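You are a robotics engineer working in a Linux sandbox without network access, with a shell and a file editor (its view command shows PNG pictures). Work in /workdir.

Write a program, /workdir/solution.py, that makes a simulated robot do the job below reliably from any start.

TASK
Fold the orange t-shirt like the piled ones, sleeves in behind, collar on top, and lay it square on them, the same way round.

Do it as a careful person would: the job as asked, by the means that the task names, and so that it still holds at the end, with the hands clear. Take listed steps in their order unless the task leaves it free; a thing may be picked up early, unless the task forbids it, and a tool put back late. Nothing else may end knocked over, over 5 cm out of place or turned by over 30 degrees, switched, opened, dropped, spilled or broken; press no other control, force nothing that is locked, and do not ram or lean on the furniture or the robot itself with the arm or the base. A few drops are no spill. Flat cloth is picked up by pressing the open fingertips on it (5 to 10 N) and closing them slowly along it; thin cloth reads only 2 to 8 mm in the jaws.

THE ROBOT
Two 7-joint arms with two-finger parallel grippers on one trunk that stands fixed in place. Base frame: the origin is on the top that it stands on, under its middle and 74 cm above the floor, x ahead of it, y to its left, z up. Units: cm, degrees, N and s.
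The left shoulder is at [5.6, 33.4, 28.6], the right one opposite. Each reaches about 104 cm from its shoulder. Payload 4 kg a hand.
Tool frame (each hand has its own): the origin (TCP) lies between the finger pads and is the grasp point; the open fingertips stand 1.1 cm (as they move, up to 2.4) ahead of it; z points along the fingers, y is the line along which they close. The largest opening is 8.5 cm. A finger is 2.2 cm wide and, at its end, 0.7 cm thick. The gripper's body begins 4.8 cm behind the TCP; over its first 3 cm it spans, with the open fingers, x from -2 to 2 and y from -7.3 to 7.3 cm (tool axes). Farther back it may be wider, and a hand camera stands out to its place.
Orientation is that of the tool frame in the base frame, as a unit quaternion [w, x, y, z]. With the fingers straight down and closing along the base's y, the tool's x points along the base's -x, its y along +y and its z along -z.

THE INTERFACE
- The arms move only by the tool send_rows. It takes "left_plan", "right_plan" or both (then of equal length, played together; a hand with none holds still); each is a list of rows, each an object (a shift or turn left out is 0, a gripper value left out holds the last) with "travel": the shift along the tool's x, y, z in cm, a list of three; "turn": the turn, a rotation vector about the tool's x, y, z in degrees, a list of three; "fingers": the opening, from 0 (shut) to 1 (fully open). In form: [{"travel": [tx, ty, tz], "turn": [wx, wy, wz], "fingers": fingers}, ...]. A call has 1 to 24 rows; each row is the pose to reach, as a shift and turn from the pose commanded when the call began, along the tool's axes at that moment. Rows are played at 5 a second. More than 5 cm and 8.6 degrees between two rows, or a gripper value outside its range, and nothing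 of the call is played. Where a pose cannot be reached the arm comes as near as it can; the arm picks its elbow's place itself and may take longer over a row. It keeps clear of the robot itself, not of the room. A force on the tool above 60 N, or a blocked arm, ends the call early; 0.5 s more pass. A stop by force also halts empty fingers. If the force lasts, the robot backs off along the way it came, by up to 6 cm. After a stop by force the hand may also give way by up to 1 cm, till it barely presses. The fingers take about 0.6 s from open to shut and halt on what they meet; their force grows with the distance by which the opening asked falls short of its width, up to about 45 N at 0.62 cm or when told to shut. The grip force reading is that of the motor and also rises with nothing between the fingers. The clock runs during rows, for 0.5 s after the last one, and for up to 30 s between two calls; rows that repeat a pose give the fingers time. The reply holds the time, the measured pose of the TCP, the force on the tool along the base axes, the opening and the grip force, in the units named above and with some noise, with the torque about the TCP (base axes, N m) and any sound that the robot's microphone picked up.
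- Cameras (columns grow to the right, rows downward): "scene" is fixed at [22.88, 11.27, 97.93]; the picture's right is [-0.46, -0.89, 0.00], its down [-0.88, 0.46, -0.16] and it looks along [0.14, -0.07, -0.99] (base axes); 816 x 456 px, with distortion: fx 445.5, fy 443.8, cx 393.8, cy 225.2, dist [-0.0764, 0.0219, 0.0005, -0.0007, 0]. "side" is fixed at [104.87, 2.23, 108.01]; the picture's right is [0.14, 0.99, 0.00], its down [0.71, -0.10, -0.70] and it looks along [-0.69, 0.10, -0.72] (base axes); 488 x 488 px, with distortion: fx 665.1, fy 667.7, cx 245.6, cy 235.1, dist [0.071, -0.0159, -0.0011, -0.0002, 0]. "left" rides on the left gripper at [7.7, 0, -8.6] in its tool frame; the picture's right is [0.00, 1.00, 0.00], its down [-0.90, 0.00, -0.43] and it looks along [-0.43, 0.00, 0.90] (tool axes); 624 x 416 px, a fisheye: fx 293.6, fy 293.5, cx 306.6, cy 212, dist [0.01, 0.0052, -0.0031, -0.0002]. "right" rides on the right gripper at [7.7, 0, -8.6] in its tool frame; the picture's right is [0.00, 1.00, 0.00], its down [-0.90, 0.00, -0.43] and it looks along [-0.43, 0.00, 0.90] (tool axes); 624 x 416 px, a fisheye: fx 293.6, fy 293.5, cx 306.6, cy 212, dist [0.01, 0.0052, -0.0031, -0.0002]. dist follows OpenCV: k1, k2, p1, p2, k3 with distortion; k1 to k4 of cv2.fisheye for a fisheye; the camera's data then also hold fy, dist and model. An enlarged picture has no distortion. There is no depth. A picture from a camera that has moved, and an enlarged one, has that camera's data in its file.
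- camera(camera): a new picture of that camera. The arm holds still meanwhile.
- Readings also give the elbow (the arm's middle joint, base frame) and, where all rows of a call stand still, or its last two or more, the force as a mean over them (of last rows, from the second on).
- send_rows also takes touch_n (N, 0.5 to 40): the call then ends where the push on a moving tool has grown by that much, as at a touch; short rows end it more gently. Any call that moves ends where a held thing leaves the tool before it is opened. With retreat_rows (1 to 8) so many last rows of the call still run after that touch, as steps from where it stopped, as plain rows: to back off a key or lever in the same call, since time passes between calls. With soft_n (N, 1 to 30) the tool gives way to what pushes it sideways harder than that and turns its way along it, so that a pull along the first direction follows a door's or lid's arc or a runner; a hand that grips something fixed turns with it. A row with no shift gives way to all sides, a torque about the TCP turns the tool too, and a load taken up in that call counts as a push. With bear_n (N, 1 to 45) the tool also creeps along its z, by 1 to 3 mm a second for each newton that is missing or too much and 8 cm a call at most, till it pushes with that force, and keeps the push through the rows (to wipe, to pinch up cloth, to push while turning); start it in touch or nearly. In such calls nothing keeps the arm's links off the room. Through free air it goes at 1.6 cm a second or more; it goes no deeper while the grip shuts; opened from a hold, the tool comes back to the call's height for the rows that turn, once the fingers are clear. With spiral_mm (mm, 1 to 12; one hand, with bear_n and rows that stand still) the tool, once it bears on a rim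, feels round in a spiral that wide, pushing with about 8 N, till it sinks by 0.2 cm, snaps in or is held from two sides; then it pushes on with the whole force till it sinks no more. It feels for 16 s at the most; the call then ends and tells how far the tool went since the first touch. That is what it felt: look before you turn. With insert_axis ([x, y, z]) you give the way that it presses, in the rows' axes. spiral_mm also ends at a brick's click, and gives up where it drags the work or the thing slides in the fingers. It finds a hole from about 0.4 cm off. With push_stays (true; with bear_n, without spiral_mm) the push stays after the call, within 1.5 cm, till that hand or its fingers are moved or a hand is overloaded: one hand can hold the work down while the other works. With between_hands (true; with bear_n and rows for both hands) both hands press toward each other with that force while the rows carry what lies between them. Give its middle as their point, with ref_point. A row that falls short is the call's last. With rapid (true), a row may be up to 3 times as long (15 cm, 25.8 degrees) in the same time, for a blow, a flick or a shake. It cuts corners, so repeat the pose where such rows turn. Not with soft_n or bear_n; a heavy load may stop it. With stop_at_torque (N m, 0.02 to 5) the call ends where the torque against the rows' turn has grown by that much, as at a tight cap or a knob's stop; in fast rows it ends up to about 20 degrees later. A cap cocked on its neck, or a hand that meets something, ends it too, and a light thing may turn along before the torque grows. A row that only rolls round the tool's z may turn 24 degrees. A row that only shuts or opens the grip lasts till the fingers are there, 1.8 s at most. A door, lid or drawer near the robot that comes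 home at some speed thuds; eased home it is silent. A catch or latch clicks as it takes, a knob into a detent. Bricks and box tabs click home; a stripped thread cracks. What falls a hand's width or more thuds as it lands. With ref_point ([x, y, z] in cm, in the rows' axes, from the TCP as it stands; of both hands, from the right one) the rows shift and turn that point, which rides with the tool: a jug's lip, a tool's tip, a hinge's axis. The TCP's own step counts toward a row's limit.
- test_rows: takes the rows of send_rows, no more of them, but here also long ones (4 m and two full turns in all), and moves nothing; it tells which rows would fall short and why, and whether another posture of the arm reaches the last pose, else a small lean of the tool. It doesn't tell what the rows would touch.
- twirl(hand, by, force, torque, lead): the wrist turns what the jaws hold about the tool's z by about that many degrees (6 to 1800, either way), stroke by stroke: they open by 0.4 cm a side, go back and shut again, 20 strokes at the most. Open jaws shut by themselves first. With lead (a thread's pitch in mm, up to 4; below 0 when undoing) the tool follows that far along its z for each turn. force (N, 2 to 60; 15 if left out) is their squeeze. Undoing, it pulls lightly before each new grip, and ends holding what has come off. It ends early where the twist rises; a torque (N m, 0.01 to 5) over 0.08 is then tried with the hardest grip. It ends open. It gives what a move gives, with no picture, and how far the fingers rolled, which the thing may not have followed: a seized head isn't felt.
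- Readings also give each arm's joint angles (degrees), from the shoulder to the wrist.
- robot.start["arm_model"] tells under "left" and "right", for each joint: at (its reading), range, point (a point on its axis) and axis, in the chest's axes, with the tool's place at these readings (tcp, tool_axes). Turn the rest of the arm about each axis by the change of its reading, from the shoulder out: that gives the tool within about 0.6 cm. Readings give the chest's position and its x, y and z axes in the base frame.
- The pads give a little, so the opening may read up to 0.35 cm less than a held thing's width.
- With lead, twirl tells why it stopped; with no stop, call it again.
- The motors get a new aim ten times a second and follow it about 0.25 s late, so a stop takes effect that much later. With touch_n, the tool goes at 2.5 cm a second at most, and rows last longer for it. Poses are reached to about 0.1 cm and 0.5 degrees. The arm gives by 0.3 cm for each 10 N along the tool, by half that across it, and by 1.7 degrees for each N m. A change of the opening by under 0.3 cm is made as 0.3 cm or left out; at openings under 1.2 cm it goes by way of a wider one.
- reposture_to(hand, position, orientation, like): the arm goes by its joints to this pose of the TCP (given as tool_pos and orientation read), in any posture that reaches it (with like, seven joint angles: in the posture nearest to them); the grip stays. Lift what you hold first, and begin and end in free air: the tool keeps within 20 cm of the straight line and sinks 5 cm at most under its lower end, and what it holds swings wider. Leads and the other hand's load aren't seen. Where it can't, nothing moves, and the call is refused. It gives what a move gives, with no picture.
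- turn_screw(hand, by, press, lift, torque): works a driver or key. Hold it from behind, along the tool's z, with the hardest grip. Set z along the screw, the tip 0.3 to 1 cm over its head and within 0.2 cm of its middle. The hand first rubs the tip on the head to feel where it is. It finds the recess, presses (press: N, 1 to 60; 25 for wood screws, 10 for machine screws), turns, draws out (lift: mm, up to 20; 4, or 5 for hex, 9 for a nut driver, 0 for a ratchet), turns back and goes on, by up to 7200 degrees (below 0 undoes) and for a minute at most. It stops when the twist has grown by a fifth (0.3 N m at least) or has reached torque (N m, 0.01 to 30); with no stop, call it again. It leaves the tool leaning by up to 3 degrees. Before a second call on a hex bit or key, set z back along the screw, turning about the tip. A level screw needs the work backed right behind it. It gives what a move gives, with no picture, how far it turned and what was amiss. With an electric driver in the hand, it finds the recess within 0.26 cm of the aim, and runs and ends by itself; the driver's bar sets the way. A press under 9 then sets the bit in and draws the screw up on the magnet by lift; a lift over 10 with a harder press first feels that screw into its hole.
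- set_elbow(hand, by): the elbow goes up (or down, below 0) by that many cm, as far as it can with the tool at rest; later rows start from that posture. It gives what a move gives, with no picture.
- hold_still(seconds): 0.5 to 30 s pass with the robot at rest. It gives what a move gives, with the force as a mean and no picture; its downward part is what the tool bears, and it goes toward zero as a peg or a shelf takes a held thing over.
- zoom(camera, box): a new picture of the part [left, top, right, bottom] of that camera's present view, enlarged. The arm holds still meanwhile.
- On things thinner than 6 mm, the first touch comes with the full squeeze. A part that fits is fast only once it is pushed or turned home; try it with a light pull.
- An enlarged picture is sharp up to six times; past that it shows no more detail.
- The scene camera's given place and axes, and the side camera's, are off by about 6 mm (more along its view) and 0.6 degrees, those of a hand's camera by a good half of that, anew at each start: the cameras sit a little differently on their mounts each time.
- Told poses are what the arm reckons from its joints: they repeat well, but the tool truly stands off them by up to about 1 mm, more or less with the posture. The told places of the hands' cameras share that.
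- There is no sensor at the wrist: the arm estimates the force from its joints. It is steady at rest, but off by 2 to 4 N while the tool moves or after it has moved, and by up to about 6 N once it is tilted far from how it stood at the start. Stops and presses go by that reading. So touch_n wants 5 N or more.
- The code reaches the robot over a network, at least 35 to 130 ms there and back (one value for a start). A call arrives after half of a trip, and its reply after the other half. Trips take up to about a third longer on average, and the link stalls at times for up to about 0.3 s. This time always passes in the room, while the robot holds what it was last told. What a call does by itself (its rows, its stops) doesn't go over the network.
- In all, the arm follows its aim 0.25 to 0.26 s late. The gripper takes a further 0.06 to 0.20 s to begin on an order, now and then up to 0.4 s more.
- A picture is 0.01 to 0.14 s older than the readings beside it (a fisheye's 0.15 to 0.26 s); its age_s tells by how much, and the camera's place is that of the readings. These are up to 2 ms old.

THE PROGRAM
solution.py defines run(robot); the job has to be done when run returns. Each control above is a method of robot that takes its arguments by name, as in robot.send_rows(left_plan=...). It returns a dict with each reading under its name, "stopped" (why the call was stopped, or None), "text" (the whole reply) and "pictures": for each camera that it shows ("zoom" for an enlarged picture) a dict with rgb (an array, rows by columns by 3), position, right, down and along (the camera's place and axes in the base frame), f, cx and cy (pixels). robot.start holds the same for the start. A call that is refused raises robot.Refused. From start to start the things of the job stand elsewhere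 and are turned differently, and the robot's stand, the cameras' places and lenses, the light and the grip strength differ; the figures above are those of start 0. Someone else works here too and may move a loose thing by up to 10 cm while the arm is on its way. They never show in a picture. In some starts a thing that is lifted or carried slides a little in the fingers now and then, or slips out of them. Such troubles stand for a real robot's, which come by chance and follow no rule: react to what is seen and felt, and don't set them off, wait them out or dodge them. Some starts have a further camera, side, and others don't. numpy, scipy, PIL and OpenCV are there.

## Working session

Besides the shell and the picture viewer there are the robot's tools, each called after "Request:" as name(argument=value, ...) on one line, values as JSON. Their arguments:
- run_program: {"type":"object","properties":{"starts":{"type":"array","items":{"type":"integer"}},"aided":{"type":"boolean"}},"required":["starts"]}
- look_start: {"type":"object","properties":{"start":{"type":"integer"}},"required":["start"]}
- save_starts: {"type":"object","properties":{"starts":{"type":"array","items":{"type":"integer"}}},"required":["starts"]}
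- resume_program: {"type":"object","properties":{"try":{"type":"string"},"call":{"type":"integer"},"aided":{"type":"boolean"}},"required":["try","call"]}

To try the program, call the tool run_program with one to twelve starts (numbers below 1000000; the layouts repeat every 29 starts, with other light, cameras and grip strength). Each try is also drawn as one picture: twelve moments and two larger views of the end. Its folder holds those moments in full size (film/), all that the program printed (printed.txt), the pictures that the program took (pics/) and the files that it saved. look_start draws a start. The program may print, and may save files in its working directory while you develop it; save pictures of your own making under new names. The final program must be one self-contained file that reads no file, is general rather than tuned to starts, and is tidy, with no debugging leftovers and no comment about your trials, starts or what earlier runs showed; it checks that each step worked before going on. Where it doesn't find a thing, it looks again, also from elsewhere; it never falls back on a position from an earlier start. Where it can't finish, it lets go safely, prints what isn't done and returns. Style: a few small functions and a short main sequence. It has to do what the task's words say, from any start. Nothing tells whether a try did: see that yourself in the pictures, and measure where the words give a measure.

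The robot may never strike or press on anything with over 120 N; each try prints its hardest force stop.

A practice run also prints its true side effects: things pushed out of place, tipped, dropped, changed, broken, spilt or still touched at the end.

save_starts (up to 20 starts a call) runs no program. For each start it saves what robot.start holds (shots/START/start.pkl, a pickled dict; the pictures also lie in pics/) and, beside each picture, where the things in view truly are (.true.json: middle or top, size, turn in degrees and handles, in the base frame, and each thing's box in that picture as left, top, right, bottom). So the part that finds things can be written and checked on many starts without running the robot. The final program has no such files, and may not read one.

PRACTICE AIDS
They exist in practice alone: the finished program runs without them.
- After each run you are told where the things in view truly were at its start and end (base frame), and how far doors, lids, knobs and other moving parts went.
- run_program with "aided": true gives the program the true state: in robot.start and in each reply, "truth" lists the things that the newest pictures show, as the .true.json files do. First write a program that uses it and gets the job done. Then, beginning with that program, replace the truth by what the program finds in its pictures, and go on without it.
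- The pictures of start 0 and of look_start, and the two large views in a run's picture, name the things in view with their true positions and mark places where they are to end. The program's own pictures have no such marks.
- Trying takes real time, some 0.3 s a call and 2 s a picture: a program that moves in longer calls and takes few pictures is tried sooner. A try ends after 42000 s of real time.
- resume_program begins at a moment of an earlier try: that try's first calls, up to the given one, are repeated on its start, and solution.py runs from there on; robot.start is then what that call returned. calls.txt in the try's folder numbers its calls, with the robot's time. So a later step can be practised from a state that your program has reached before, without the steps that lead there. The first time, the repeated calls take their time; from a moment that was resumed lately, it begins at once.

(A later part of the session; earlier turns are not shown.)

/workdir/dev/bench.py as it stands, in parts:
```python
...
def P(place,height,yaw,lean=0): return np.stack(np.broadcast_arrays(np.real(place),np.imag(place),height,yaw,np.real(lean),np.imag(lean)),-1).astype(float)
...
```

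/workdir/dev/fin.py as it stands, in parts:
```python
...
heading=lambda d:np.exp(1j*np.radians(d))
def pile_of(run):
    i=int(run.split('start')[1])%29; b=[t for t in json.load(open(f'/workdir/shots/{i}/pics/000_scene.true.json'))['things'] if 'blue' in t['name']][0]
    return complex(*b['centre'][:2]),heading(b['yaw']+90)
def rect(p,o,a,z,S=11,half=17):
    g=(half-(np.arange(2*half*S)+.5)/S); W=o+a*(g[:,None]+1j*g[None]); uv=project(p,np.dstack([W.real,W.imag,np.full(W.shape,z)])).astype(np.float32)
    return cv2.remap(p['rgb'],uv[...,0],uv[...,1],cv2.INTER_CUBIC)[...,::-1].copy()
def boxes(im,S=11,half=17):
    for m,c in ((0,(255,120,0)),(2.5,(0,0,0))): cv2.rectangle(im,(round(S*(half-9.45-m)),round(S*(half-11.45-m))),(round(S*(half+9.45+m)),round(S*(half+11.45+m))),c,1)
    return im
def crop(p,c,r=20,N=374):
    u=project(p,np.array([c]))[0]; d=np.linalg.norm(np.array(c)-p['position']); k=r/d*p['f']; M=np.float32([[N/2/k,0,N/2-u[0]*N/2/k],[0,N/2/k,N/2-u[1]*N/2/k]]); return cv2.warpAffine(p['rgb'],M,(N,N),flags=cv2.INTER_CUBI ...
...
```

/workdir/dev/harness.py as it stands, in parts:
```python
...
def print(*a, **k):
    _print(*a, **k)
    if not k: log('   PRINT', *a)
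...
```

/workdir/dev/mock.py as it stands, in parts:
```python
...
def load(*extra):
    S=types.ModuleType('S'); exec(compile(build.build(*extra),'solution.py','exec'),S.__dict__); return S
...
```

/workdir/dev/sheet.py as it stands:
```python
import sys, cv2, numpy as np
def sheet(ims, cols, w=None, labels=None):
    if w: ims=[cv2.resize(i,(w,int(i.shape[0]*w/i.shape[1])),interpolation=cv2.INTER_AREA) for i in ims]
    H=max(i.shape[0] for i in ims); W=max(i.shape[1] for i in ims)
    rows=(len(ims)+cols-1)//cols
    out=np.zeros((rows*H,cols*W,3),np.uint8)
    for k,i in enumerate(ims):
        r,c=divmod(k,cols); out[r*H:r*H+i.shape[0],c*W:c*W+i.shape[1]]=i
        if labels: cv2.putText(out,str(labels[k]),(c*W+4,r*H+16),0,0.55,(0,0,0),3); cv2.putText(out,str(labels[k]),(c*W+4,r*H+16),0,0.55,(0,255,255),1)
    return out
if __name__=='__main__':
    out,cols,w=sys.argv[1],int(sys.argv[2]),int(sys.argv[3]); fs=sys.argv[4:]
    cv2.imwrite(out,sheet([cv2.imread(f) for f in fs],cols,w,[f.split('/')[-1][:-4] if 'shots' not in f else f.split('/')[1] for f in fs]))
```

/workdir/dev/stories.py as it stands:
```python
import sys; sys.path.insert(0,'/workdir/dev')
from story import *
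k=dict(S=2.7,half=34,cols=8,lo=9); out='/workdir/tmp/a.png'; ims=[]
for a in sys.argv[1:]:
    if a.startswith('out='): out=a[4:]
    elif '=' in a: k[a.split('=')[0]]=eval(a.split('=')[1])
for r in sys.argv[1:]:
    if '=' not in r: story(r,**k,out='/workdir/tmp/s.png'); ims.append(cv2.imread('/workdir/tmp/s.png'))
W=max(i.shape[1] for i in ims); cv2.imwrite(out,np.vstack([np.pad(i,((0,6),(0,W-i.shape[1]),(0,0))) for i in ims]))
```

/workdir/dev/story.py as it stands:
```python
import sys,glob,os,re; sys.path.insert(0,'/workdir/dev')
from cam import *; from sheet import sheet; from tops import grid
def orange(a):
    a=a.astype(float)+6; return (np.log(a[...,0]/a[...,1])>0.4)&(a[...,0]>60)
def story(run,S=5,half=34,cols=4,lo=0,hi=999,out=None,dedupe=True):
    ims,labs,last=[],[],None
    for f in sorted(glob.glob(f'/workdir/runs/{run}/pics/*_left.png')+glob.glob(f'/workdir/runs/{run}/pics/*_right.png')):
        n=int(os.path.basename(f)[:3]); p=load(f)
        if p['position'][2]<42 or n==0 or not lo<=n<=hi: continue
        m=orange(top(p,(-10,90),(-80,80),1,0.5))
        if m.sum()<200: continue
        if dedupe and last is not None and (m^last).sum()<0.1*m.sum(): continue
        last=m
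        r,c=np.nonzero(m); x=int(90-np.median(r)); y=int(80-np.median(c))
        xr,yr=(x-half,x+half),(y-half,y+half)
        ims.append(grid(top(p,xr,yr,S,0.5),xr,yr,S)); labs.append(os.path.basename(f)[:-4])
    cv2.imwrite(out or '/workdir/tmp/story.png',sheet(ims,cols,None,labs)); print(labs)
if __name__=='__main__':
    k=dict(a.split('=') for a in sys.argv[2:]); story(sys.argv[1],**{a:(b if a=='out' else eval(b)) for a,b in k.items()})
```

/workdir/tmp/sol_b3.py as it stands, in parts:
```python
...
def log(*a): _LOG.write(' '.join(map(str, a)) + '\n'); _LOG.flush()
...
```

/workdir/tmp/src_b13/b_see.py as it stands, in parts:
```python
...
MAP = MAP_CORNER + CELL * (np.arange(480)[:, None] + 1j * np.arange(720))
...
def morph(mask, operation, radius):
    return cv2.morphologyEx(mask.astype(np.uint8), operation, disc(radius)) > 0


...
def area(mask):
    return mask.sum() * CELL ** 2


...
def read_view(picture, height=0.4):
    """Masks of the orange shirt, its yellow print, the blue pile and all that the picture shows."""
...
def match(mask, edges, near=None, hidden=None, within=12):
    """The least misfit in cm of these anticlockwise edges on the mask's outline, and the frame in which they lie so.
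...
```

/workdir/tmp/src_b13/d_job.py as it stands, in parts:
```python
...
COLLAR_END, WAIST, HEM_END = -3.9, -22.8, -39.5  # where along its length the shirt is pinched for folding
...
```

```bash
cd /workdir && cat > tmp/p1.py <<'E'
"""first pilings in harness runs: grip widths, poses, flaws"""
import sys,glob,os,re,ast,numpy as np
for d in sorted(glob.glob('/workdir/runs/02[1-4]_start*')):
    run=os.path.basename(d); L=open(d+'/log.txt').read().split('\n'); cur=None
    for i,l in enumerate(L):
        if l.startswith('   WAIST'): cur=dict(w=[],poses=[])
        m=re.match(r'(\d+) t(\S+) w\d+ (\S+)',l)
        if cur is not None and m:
            H=re.findall(r'\| (l|r) \[([^]]*)\] F\[[^]]*\] w(\S+) ff(\d+)',l)
            if len(H)==2 and (('press_and' in m[3] and 'TOUCH' not in l and float(H[0][2])<2.5) or 'carry' in m[3]):
                cur['w'].append('%s/%s'%(H[0][2],H[1][2])); cur['poses'].append([[float(a) for a in h[1].split(',')] for h in H])
        if l.startswith('   flaws') and cur and cur['poses']:
            f=ast.literal_eval(l[9:]); P=np.array(cur['poses']); sp=P[:,0,0]-P[:,1,0]+1j*(P[:,0,1]-P[:,1,1])
            print(run[2:].replace('start',''),'L%d'%(int(run.split('start')[1])%29),'grip %.0f'%abs(sp[0]),'turn %4.0f'%np.degrees(np.angle(sp[-1]/sp[0])),cur['w'],'leans',[(int(np.hypot(*P[k,0,4:])),int(np.hypot(*P[k,1,4:]))) for k in range(len(P))],{k:v for k,v in f.items() if v>0.55}); cur=None
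E
python3 tmp/p1.py
```

```text
1_437 L2 grip 11 turn  -69 ['0.76/0.72', '0.72/0.68', '0.72/0.64', '0.72/0.64'] leans [(9, 19), (23, 31), (42, 34), (25, 20)] {'edges': 0.69, 'is': 0.56, 'front': 0.73, 'pile': 0.9}
1_437 L2 grip 12 turn  -67 ['0.68/0.76', '0.64/0.68', '0.6/0.68', '0.6/0.68'] leans [(9, 19), (23, 31), (41, 33), (26, 20)] {}
1_439 L4 grip 11 turn -107 ['0.68/1.05', '0.59/0.43', '0.59/0.43', '0.59/0.43'] leans [(10, 19), (19, 32), (32, 58), (9, 41)] {'front': 0.65}
1_439 L4 grip 10 turn  -88 ['0.56/0.47', '0.4/0.43', '0.37/0.43', '0.37/0.43'] leans [(20, 20), (29, 32), (34, 57), (20, 31)] {}
1_440 L5 grip 12 turn  -85 ['0.81/0.71', '0.78/0.65', '0.71/0.65', '0.71/0.65'] leans [(0, 30), (7, 42), (27, 43), (0, 32)] {'edges': 0.56, 'sticks': 0.66, 'is': 0.61}
1_440 L5 grip 12 turn  -79 ['0.78/0.78', '0.68/0.65', '0.68/0.65'] leans [(10, 19), (32, 40), (26, 20)] {'edges': 0.56, 'sticks': 0.63, 'is': 0.61}
1_445 L10 grip 12 turn   39 ['0.6/0.52', '0.6/0.52', '0.6/0.47'] leans [(9, 20), (25, 47), (15, 23)] {'edges': 0.67, 'size': 0.7, 'sticks': 0.58, 'is': 0.63, 'front': 0.58}
1_445 L10 grip 13 turn   42 ['0.73/0.75', '0.68/0.68', '0.68/0.65'] leans [(9, 20), (25, 47), (15, 20)] {'edges': 0.59, 'front': 0.92}
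1_455 L20 grip 12 turn  -89 ['0.84/0.57', '0.81/0.43', '0.76/0.43', '0.76/0.43'] leans [(10, 29), (16, 42), (32, 63), (10, 38)] {'size': 0.87, 'sticks': 0.8, 'is': 0.7, 'front': 0.96}
1_462 L27 grip 12 turn  -57 ['0.67/0.67', '0.64/0.64', '0.61/0.64'] leans [(0, 30), (49, 43), (24, 32)] {'edges': 0.57, 'size': 0.64}
2_493 L0 grip 12 turn   39 ['0.82/0.59', '0.74/0.39', '0.74/0.39'] leans [(9, 19), (22, 40), (15, 23)] {}
2_494 L1 grip 12 turn   92 ['0.72/0.68', '0.68/0.65', '0.68/0.65'] leans [(19, 19), (31, 33), (23, 19)] {}
2_496 L3 grip 11 turn   68 ['0.72/0.76', '0.68/0.65', '0.68/0.65'] leans [(20, 20), (33, 34), (23, 20)] {'size': 0.61, 'is': 0.58}
2_499 L6 grip 11 turn  -75 ['0.55/0.79', '0.36/0.65', '0.36/0.65', '0.36/0.65'] leans [(10, 19), (30, 33), (42, 34), (26, 23)] {'edges': 0.72, 'size': 0.59, 'sticks': 0.79, 'is': 0.65, 'front': 0.61}
2_500 L7 grip 12 turn   44 ['0.75/0.75', '0.72/0.72', '0.72/0.72'] leans [(9, 19), (25, 33), (49, 19)] {'is': 0.59}
2_502 L9 grip 12 turn   51 ['0.56/0.68', '0.52/0.64', '0.52/0.64'] leans [(30, 10), (43, 21), (56, 26)] {'size': 0.58}
2_508 L15 grip 10 turn   39 ['0.44/1.52', '0.37/0.55', '0.37/0.55'] leans [(40, 20), (57, 37), (53, 51)] {'size': 0.67, 'is': 0.67}
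2_511 L18 grip 12 turn  -95 ['0.77/0.71', '0.68/0.65', '0.68/0.65', '0.68/0.65'] leans [(10, 29), (20, 42), (32, 55), (10, 32)] {}
2_518 L25 grip 11 turn  -82 ['0.81/0.72', '0.75/0.64', '0.72/0.64', '0.72/0.64'] leans [(10, 30), (19, 42), (32, 54), (15, 32)] {}
3_526 L4 grip 10 turn  -93 ['0.47/0.84', '0.4/0.76', '0.4/0.76', '0.4/0.72'] leans [(30, 19), (38, 33), (43, 57), (32, 30)] {'square': 0.57}
3_528 L6 grip 10 turn  -62 ['0.72/0.72', '0.68/0.65', '0.65/0.65', '0.65/0.65'] leans [(10, 30), (29, 42), (52, 43), (15, 30)] {'smooth': 0.71}
3_534 L12 grip 11 turn  -51 ['0.76/0.76', '0.64/0.69', '0.64/0.69'] leans [(0, 30), (11, 43), (12, 38)] {'edges': 0.88, 'size': 1.2, 'square': 0.66, 'collar': 0.86}
3_537 L15 grip 11 turn   32 ['0.55/1.36', '0.48/0.68', '0.48/0.68'] leans [(40, 19), (52, 7), (53, 41)] {'edges': 0.6, 'size': 0.58, 'sticks': 0.84, 'smooth': 1.35, 'square': 0.62}
3_538 L16 grip 12 turn  -20 ['0.8/0.72', '0.76/0.68', '0.76/0.64'] leans [(10, 0), (25, 37), (15, 0)] {'edges': 0.61, 'size': 1.05, 'sticks': 0.8, 'square': 0.63}
3_542 L20 grip 12 turn  -91 ['0.65/0.73', '0.65/0.68', '0.59/0.68', '0.59/0.68'] leans [(9, 30), (16, 42), (32, 55), (10, 32)] {}
3_543 L21 grip 12 turn  -70 ['0.79/0.79', '0.72/0.67', '0.67/0.65', '0.67/0.65'] leans [(30, 19), (39, 32), (55, 40), (32, 23)] {'edges': 0.68, 'size': 0.86}
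3_543 L21 grip 10 turn  -79 ['0.77/0.67', '0.72/0.65', '0.67/0.6', '0.67/0.6'] leans [(30, 9), (39, 23), (55, 42), (32, 15)] {'size': 0.56, 'sticks': 1.0, 'square': 0.74}
3_545 L23 grip 11 turn  -27 ['0.52/0.65', '0.44/0.6', '0.44/0.6'] leans [(30, 9), (43, 32), (32, 16)] {'edges': 0.72, 'size': 0.87, 'sticks': 0.88, 'smooth': 0.64, 'square': 0.72}
3_547 L25 grip 10 turn  -93 ['0.97/0.48', '0.67/0.4', '0.63/0.4', '0.63/0.4'] leans [(10, 29), (15, 42), (33, 55), (10, 38)] {}
3_548 L26 grip 12 turn -116 ['0.79/0.72', '0.72/0.68', '0.68/0.65', '0.68/0.65'] leans [(0, 20), (16, 32), (26, 57), (0, 52)] {'edges': 0.71, 'size': 0.95, 'smooth': 1.01}
3_550 L28 grip 11 turn   27 ['0.76/0.71', '0.69/0.64', '0.69/0.64'] leans [(19, 10), (39, 32), (31, 15)] {'edges': 0.59, 'size': 0.72, 'sticks': 0.79, 'square': 0.65, 'collar': 0.79}
4_551 L0 grip 11 turn   51 ['0.72/0.88', '0.65/0.75', '0.65/0.75'] leans [(9, 20), (22, 40), (19, 25)] {'collar': 0.74}
4_553 L2 grip 11 turn  -74 ['0.76/0.53', '0.71/0.44', '0.67/0.4', '0.67/0.4'] leans [(10, 19), (21, 31), (42, 34), (19, 28)] {'size': 0.77}
4_558 L7 grip 11 turn   46 ['0.79/0.72', '0.65/0.65', '0.61/0.65'] leans [(9, 19), (24, 33), (50, 28)] {'edges': 0.59, 'size': 0.56, 'sticks': 0.73, 'smooth': 0.6, 'square': 0.75}
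4_560 L9 grip 11 turn   82 ['0.67/0.77', '0.6/0.72', '0.6/0.72'] leans [(30, 10), (48, 21), (59, 29)] {'edges': 0.87, 'size': 0.83, 'square': 0.65}
4_560 L9 grip 11 turn   53 ['0.65/0.72', '0.65/0.65', '0.6/0.65'] leans [(29, 10), (47, 22), (60, 28)] {'edges': 0.81, 'size': 0.86, 'sticks': 1.23, 'smooth': 0.57, 'square': 0.83}
4_560 L9 grip 11 turn  -77 ['1.08/0.72', '0.55/0.65', '0.55/0.65'] leans [(20, 0), (33, 16), (28, 24)] {}
4_566 L15 grip 11 turn   10 ['0.72/0.8', '0.72/0.68', '0.68/0.68'] leans [(40, 19), (51, 8), (58, 38)] {'edges': 0.58, 'size': 0.95, 'sticks': 0.64, 'square': 0.72, 'collar': 0.81}
4_566 L15 grip 11 turn   43 ['0.46/0.72', '0.42/0.65', '0.42/0.61'] leans [(30, 9), (43, 1), (43, 23)] {'edges': 0.57, 'sticks': 0.86, 'square': 0.8, 'front': 0.79}
4_567 L16 grip 11 turn   37 ['0.87/0.75', '0.75/0.64', '0.72/0.64'] leans [(9, 19), (22, 47), (20, 25)] {'square': 0.56}
4_572 L21 grip 11 turn  -77 ['0.64/0.64', '0.6/0.48', '0.6/0.48'] leans [(0, 30), (26, 48), (13, 35)] {'edges': 0.58, 'square': 0.67}
4_573 L22 grip 11 turn  -46 ['0.85/0.64', '0.76/0.6', '0.76/0.6'] leans [(0, 30), (49, 42), (24, 36)] {}
4_574 L23 grip 11 turn   11 ['0.56/0.72', '0.43/0.52', '0.43/0.52'] leans [(40, 9), (51, 11), (45, 3)] {'sticks': 0.63, 'square': 0.63}
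4_575 L24 grip 11 turn   15 ['0.84/0.76', '0.76/0.64', '0.76/0.64'] leans [(0, 20), (16, 57), (13, 25)] {'sticks': 0.63, 'square': 0.67}
4_577 L26 grip 11 turn -116 ['0.8/0.32', '0.71/0.32', '0.71/0.32', '0.71/0.32'] leans [(0, 19), (16, 32), (27, 57), (5, 44)] {'edges': 0.97, 'size': 1.51, 'sticks': 1.44, 'square': 1.03, 'collar': 2.03}
4_577 L26 grip 11 turn -125 ['0.0/0.88', '0.43/0.64', '0.43/0.64', '0.43/0.64'] leans [(1, 19), (16, 32), (26, 57), (6, 44)] {'sticks': 0.67, 'smooth': 0.57, 'square': 0.6}
4_578 L27 grip 11 turn  -70 ['0.8/0.44', '0.76/0.36', '0.76/0.36'] leans [(0, 29), (49, 43), (13, 35)] {'edges': 0.64, 'sticks': 0.77, 'square': 0.66}
```

```bash
cd /workdir && cat > tmp/p2.py <<'E'
"""strip before, hanging, laid, piled for harness runs"""
import sys,glob,os,re,ast; sys.path.insert(0,'/workdir/dev')
from fin import *
ims=[];labs=[]
for a in sys.argv[1:]:
    run,which=(a.split(':')+['0'])[:2]; d='/workdir/runs/'+run
    L=open(d+'/log.txt').read().split('\n'); F=[f for f in sorted(glob.glob(d+'/pics/*.png')) if not os.path.basename(f).startswith('000')]
    k=0; seq=[]; last=None; n=-1; cur=None; pose=None
    for l in L:
        m=re.match(r'(\d+) t\S+ w\d+ (\S+) (left|right|side|scene)( TRUTH.*|$)',l)
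        H=re.findall(r'\| (l|r) \[([^]]*)\]',l)
        if len(H)==2: pose=np.mean([[float(x) for x in h[1].split(',')[:3]] for h in H],0)
        if m:
            f=F[k]; k+=1
            if cur is not None: cur.append((m[3],m[2],f,pose))
            elif m[3] in('left','right'): last=f
        if l.startswith('   box') : box=re.match(r'   box \((\S+),(\S+)\) (\S+)',l)
        if l.startswith('   WAIST'):
            n+=1
            if n==int(which): cur=[]; strip=last; b=box
        if l.startswith('   flaws') and cur is not None: break
    o,ah=pile_of(run); N=300
    row=[cv2.resize(rect(load(strip),complex(float(b[1]),float(b[2])),heading(float(b[3])),0.8,7,24),(N,N))]
    for cam in ('side','scene'):
        s=[c for c in cur if c[0]==cam and 'carry' in c[1] or c[0]==cam and 'hang' in c[1] or c[0]==cam and 'pile_up' in c[1]]
        if len(s)>=2:
            hi=[c for c in s if c[3][2]>15]; lo=[c for c in s if c[3][2]<12]
            row+=[crop(load(hi[-1][2]),[*hi[-1][3][:2],17],22,N),crop(load(lo[0][2]),[o.real,o.imag,6],22,N)]
        else: row+=[np.zeros((N,N,3),np.uint8)]*2
    row.append(cv2.resize(boxes(rect(load([c for c in cur if c[0] in('left','right')][-1][2]),o,ah,5.5)),(N,N)))
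    ims+=row; labs+=[a,'','','','','']
cv2.imwrite('/workdir/tmp/a.png',sheet(ims,6,None,labs))
E
python3 tmp/p2.py 024_start566 023_start545 023_start534 023_start538 023_start548 024_start577
```

```text
(no output)
```

View /workdir/tmp/a.png

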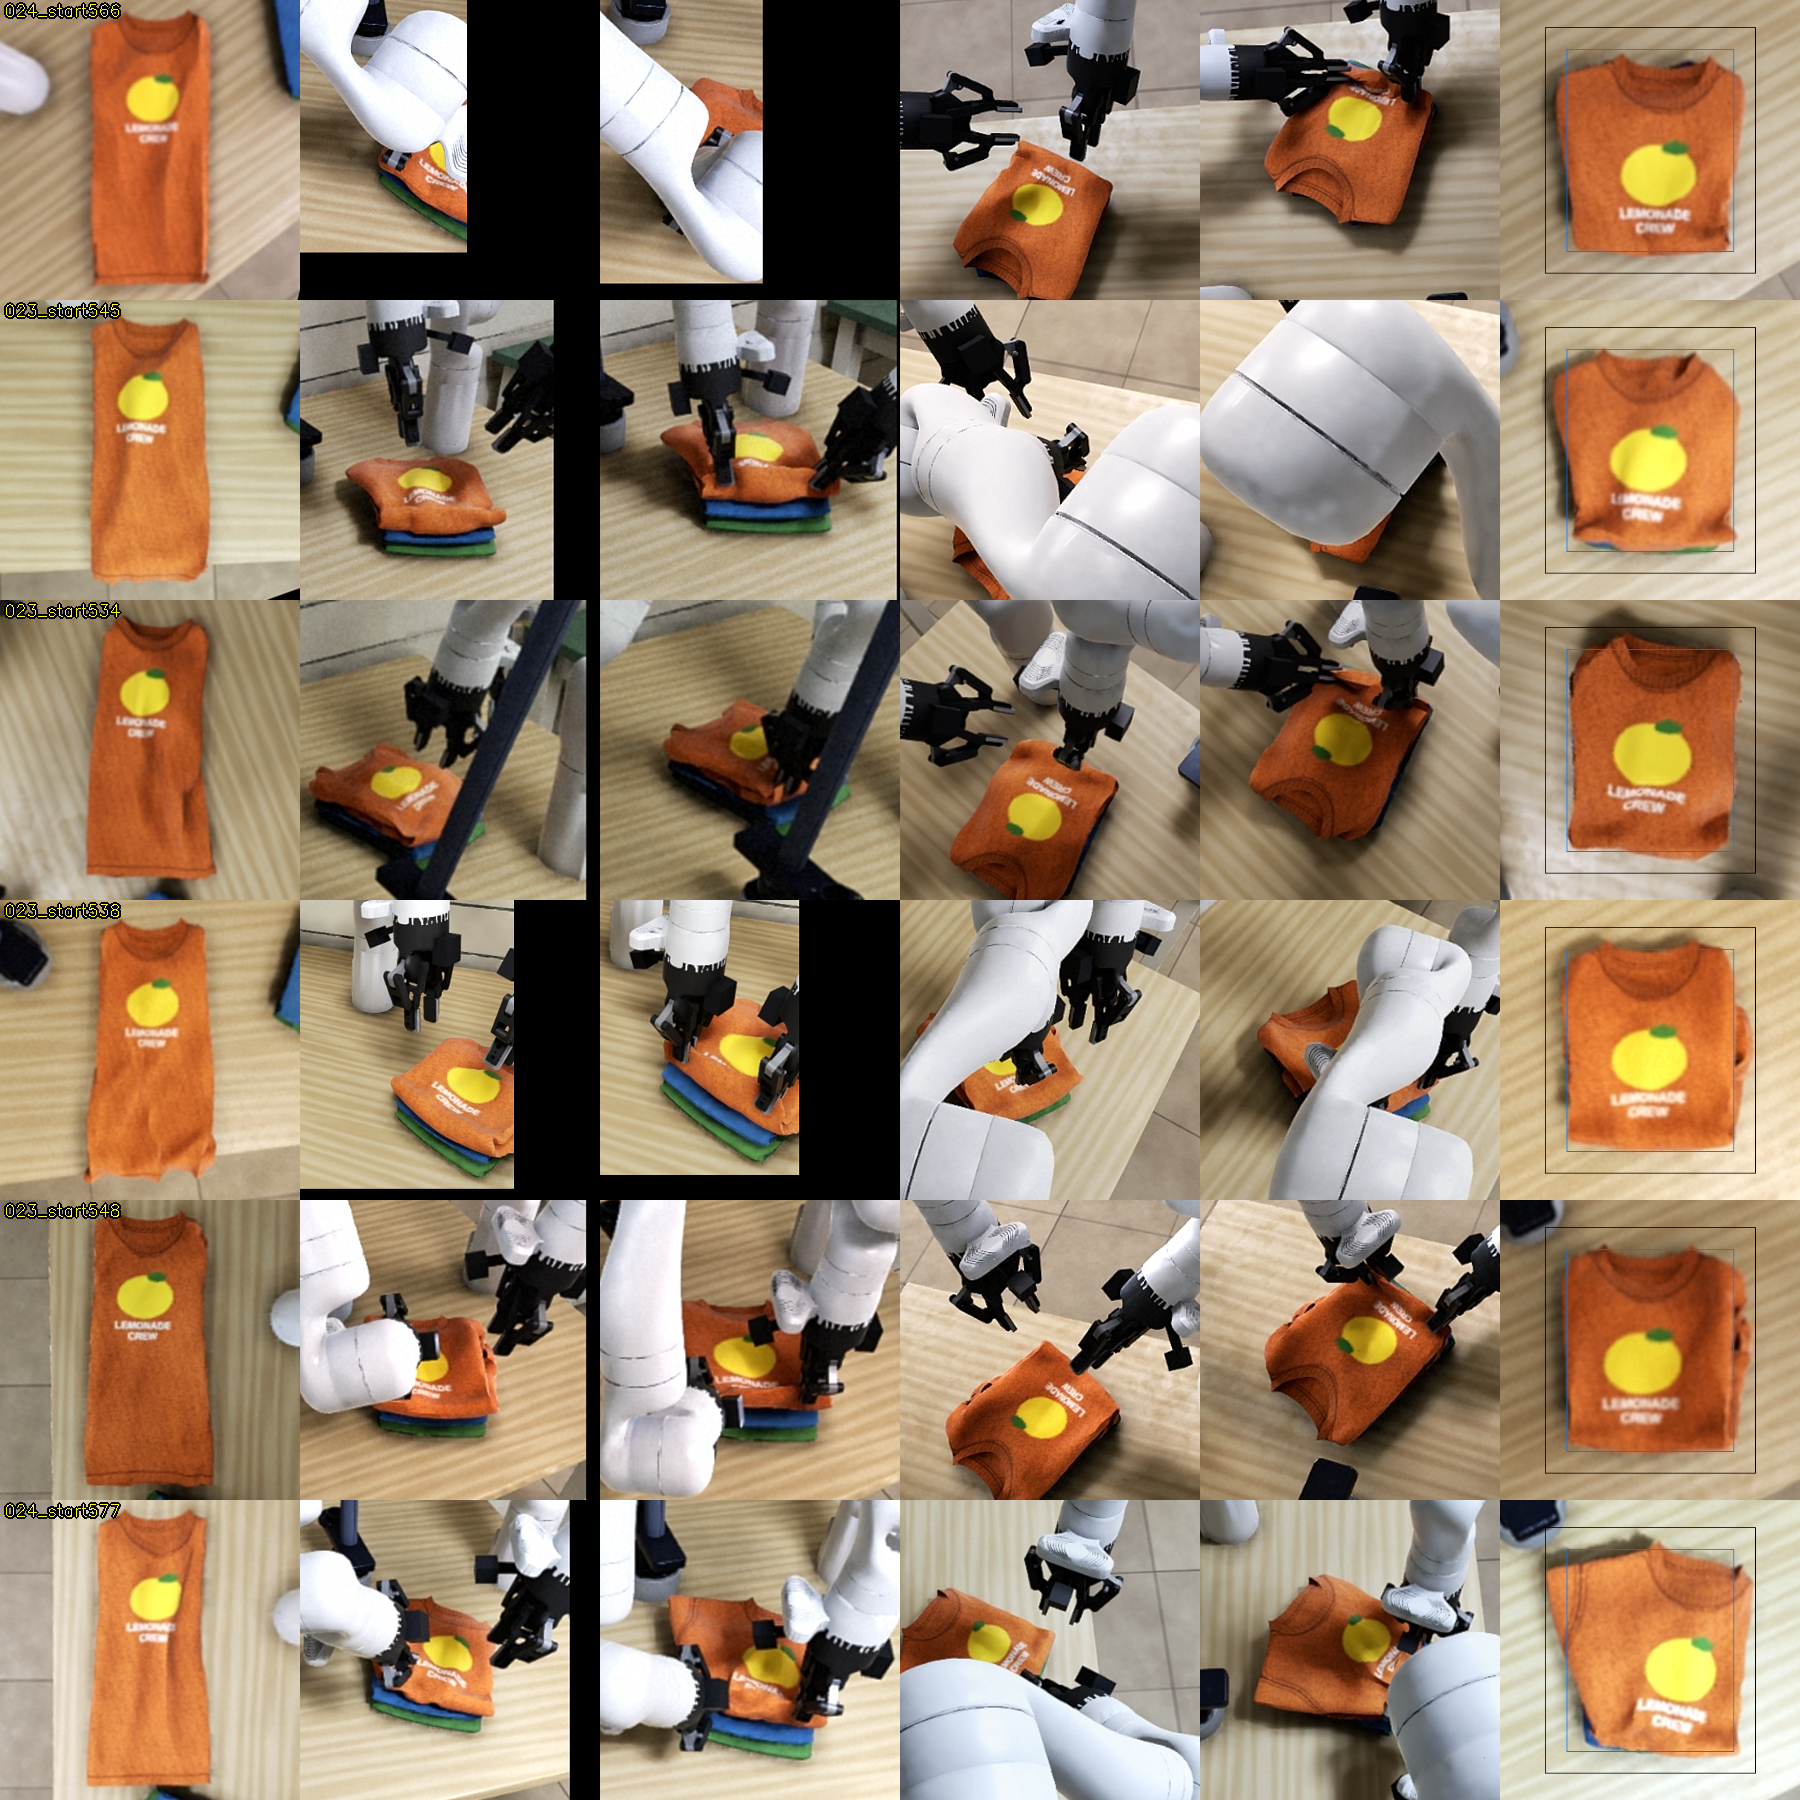

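```bash
cd /workdir && cat > tmp/p3.py <<'E'
"""states after unpiling in all runs"""
import sys,glob,os,re,pickle; sys.path.insert(0,'/workdir/dev')
import mock; from fin import *
from multiprocessing import Pool
S=mock.load()
def pics(run): return [f for f in sorted(glob.glob(f'/workdir/runs/{run}/pics/*_left.png')+glob.glob(f'/workdir/runs/{run}/pics/*_right.png')) if not os.path.basename(f).startswith('000')]
def job(run):
    if 'Folding again' not in open(f'/workdir/runs/{run}/printed.txt').read(): return []
    o,a=pile_of(run); seq=[]; last=None
    for f in pics(run):
        p=load(f)
        if p['position'][2]<42: continue
        v=S.read_view(p)
        if S.area(v.shirt)<150 or S.area(S.morph(v.shirt,cv2.MORPH_DILATE,1)&~v.seen)>15: continue
        c=S.MAP[v.shirt].mean(); piled=abs(c-o)<7 and S.area(v.blue)<200
        if last is not None and (v.shirt^last).sum()<0.08*last.sum(): continue
        last=v.shirt; seq.append((f,c,piled))
    out=[]
    for i,(f,c,piled) in enumerate(seq):
        if piled and i+1<len(seq) and not seq[i+1][2]: out.append((run,seq[i:i+4]))
    return out
if __name__=='__main__':
    runs=[os.path.basename(d) for d in sorted(glob.glob('/workdir/runs/0[12]*')) if os.path.basename(d)>='019']
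    with Pool(2) as P: out=sum(P.map(job,runs,1),[])
    pickle.dump(out,open('/workdir/tmp/unpiled.pkl','wb')); print(len(out))
E
python3 tmp/p3.py && cat > tmp/p4.py <<'E'
import sys,pickle,os; sys.path.insert(0,'/workdir/dev')
from fin import *
out=pickle.load(open('/workdir/tmp/unpiled.pkl','rb')); ims=[];labs=[]
for run,seq in out:
    f,c,_=seq[1]; ims.append(rect(load(f),c,1,0.5,5,29)); labs.append(run.replace('start','')+' '+os.path.basename(f)[:3])
cv2.imwrite('/workdir/tmp/a.png',sheet(ims,6,None,labs))
E
python3 tmp/p4.py
```

```text
26
```

View /workdir/tmp/a.png

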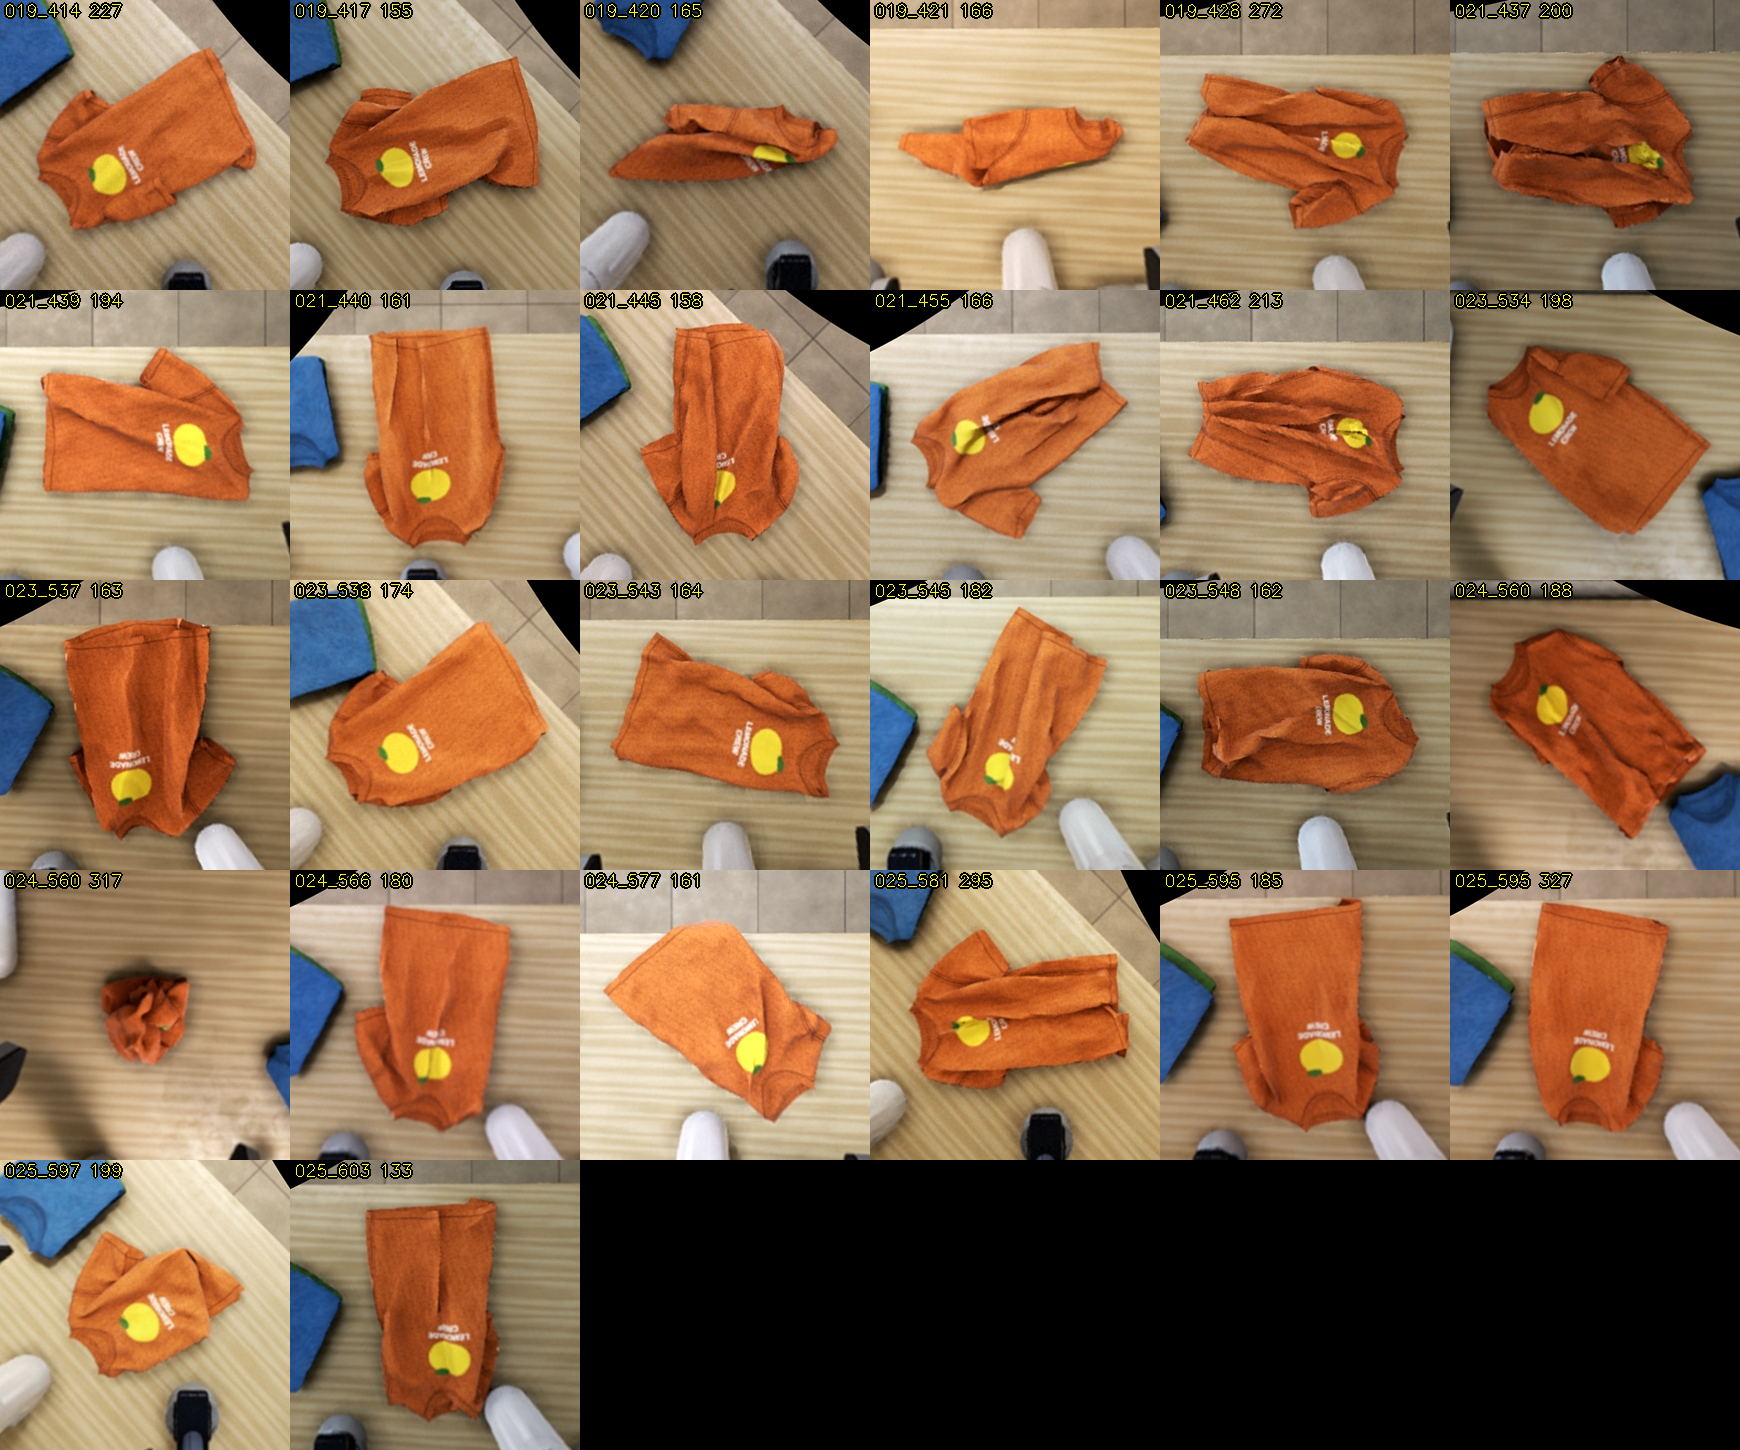

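```bash
cd /workdir && for r in runs/020_* runs/021_start437 runs/021_start440 runs/022_start493 runs/023_start526 runs/023_start534 runs/024_start560 runs/024_start566; do echo $r $(grep -E '^[0-9]+ t' $r/log.txt | awk 'NR%40==0{printf "%s/%s ", $2,$3} END{print $2"/"$3}'); done; python3 dev/stories.py 025_start581 S=3.2 cols=8 half=34 lo=270
```

```text
runs/020_start414 /
runs/021_start437 t89.5/w1243 t169.2/w2531 t244.4/w3399 t309.1/w4345 t385.4/w5560 t442.4/w6150 t491.7/w6708
runs/021_start440 t85.7/w1052 t159.0/w2080 t223.8/w3103 t296.3/w4379 t373.0/w5481 t437.4/w6007 t473.7/w6489
runs/022_start493 t81.7/w2488 t160.1/w4180 t222.4/w5566 t264.3/w6319
runs/023_start526 t90.3/w1553 t161.9/w2949 t225.6/w4241
runs/023_start534 t86.0/w1699 t164.4/w3498 t239.1/w4601 t303.9/w5582 t373.7/w6765 t451.2/w7834 t527.6/w8719 t547.6/w9007
runs/024_start560 t90.0/w1825 t171.9/w3064 t243.2/w4278 t311.6/w5324 t385.4/w6174 t448.7/w7014 t519.8/w7983 t590.8/w9172 t659.6/w9980 t714.8/w10690
runs/024_start566 t86.8/w1765 t173.1/w3644 t235.7/w4573 t314.8/w5550 t394.6/w6803 t477.1/w7677 t551.4/w8306 t584.1/w8920
['278_left', '295_left', '313_left', '326_left', '340_left', '350_right', '366_left', '379_left', '391_right', '409_left', '424_left', '436_right', '453_left', '467_left', '478_right', '494_left', '508_left', '523_left', '537_left', '549_left', '561_right', '582_left', '597_left', '608_right', '624_left', '637_left', '648_right']grep: runs/020_start414/log.txt: No such file or directory
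```

View /workdir/tmp/a.png

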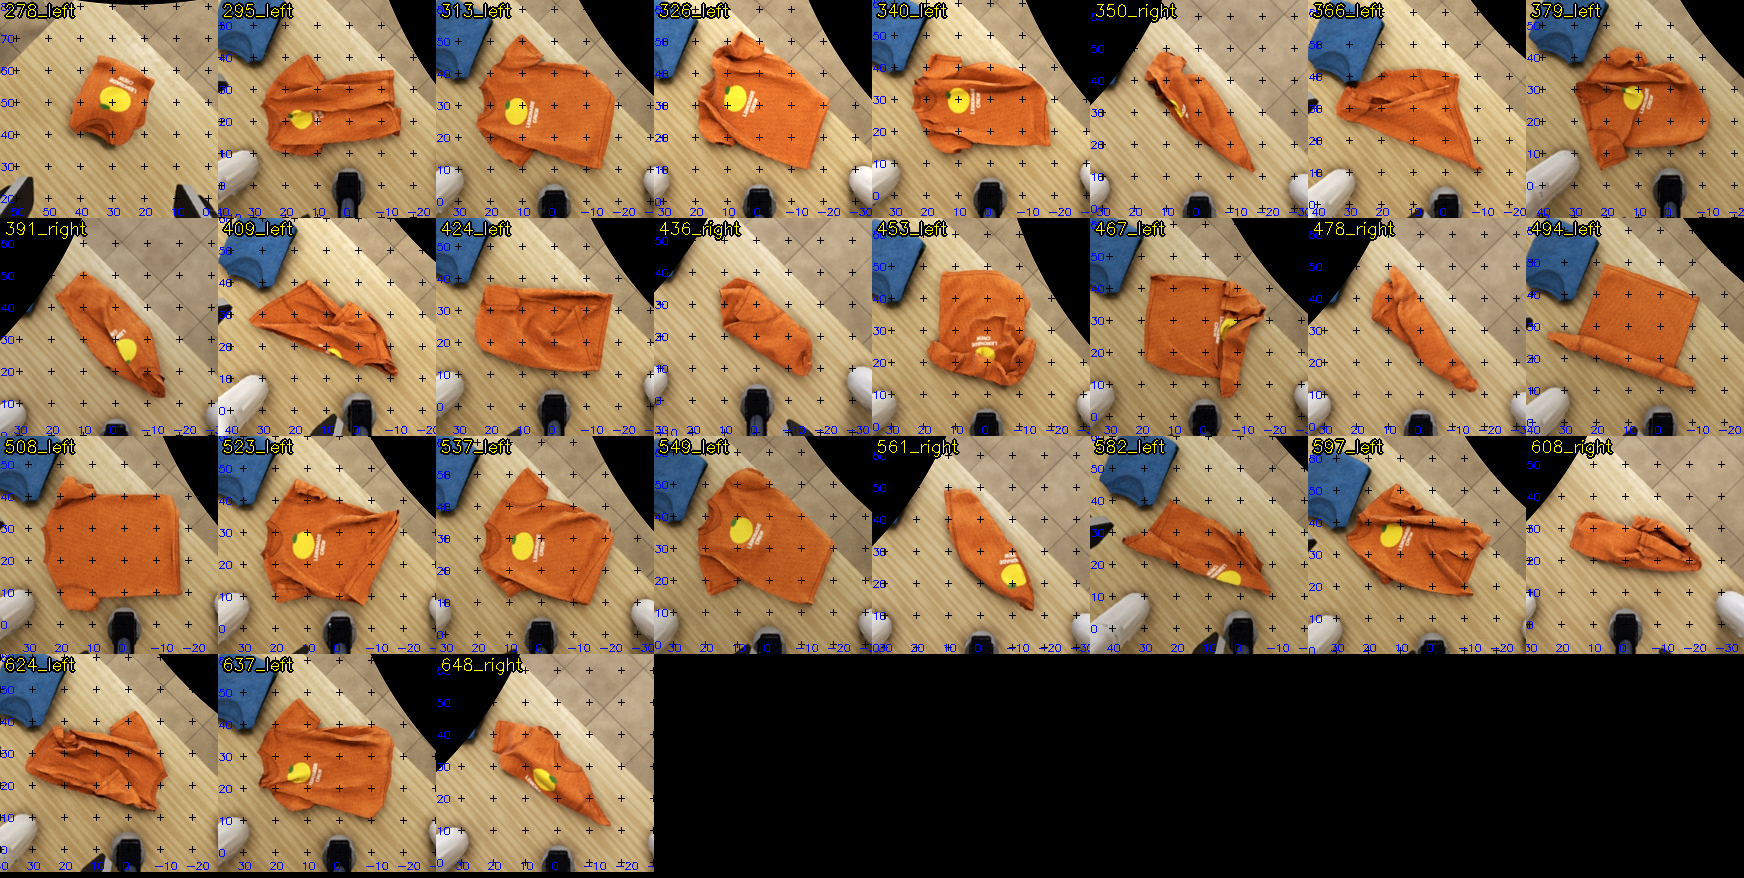

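```bash
cd /workdir && cat dev/replay.py | head -50; python3 dev/stories.py 025_start597 025_start603 S=3.0 cols=9 half=33 lo=120
```

```text
import sys; sys.path.insert(0,'/workdir/dev')
from world import *; import cam,json; from rows import recover; from sheet import sheet; from tops import grid
KEY=np.array([HALF[7],np.conj(HALF[7]),np.conj(HALF[4]),HALF[4],-1.7])
def replay(run,n0,n1,mode='flat',draw=True,hang=False,**k):
    L=recover(run); W=World(**k); c=W.c; i=int(run.split('start')[1])
    b=[t for t in json.load(open(f'/workdir/shots/{i}/pics/000_scene.true.json'))['things'] if 'blue' in t['name']][0]; W.pile=(complex(*b['centre'][:2]),np.exp(1j*np.radians(b['yaw']+90)))
    for e in L[:n0]:
        for h,(p,R) in e.get('end',{}).items(): W.h[h].set(p,R); W.h[h].w=W.h[h].wg=e['w'][h]
    T=L[n0-1]['truth']; z=T[:,0]+1j*T[:,1]; a=z[4]-(z[0]+z[1])/2; a/=abs(a); up=((z[0]-z[1])/a).imag>0; c.flat(z[4]+1.7*a,a,up)
    ims=[]; errs=[]; last=None
    for e in L[n0-1:n1]:
        if 'rows' in e and e['rows']:
            W.play(e['rows'],bool(e['touch']),.7)
            if 'press' in e['what'] and not e['touch']:
                pass
        elif 'truth' in e and ('look_at' in e['what'] or hang and 'side' in e['pic']) and (last is None or np.abs(e['truth']-last).max()>1.5):
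            last=e['truth']; mine=np.array([W.at(q) for q in KEY]); errs.append(np.linalg.norm(mine-last,axis=1))
            if draw:
                p=cam.load(e['pic'])
                if 'side' in e['pic']:
                    real=p['rgb'][...,::-1].copy(); px=cam.project(p,c.x); d=(c.x-p['position'])@np.array(p['along']); m,*A=c.draw(np.c_[px,-d],488,488); me=(real*.6).astype(np.uint8); me[m]=c.colours(*A)[:,::-1]
                    u,v=np.clip(px.mean(0).astype(int),150,338); ims.append([cv2.resize(q[v-150:v+150,u-150:u+150],(256,256)) for q in (real,me)])
                else:
                    x,y=last[:,:2].mean(0).round().astype(int); ims.append([grid(cam.top(p,(x-32,x+32),(y-32,y+32),4,.5),(x-32,x+32),(y-32,y+32),4),W.picture(centre=complex(x,y),S=4,half=32)])
    return ims,errs
CASES=[('013_start20',56,124),('013_start10',92,108),('013_start5',88,116)]
if __name__=='__main__':
    for r,a,b in CASES: print([(e['n'],e['what'].split('/')[-2][:6]) for e in recover(r) if 'look_at' in e['what'] and 'pic' in e])
['121_left', '137_left', '154_left', '169_left', '171_left', '184_left', '199_left', '211_right', '229_left', '244_left', '257_right', '270_right', '282_right', '299_left', '316_left', '330_left', '343_left', '354_left', '372_left', '386_right', '402_right', '407_left', '430_left', '434_left']
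['133_right', '144_right', '160_right', '176_right', '191_right', '205_right', '219_right', '231_right', '248_right', '263_right', '276_right', '292_right', '306_right', '321_right', '334_right', '351_right', '369_right', '384_right', '395_right', '411_right', '426_right', '436_right', '452_right', '465_right', '480_right', '500_right', '511_right', '527_right', '542_right', '554_right', '569_right', '581_right', '583_left', '596_left']
```

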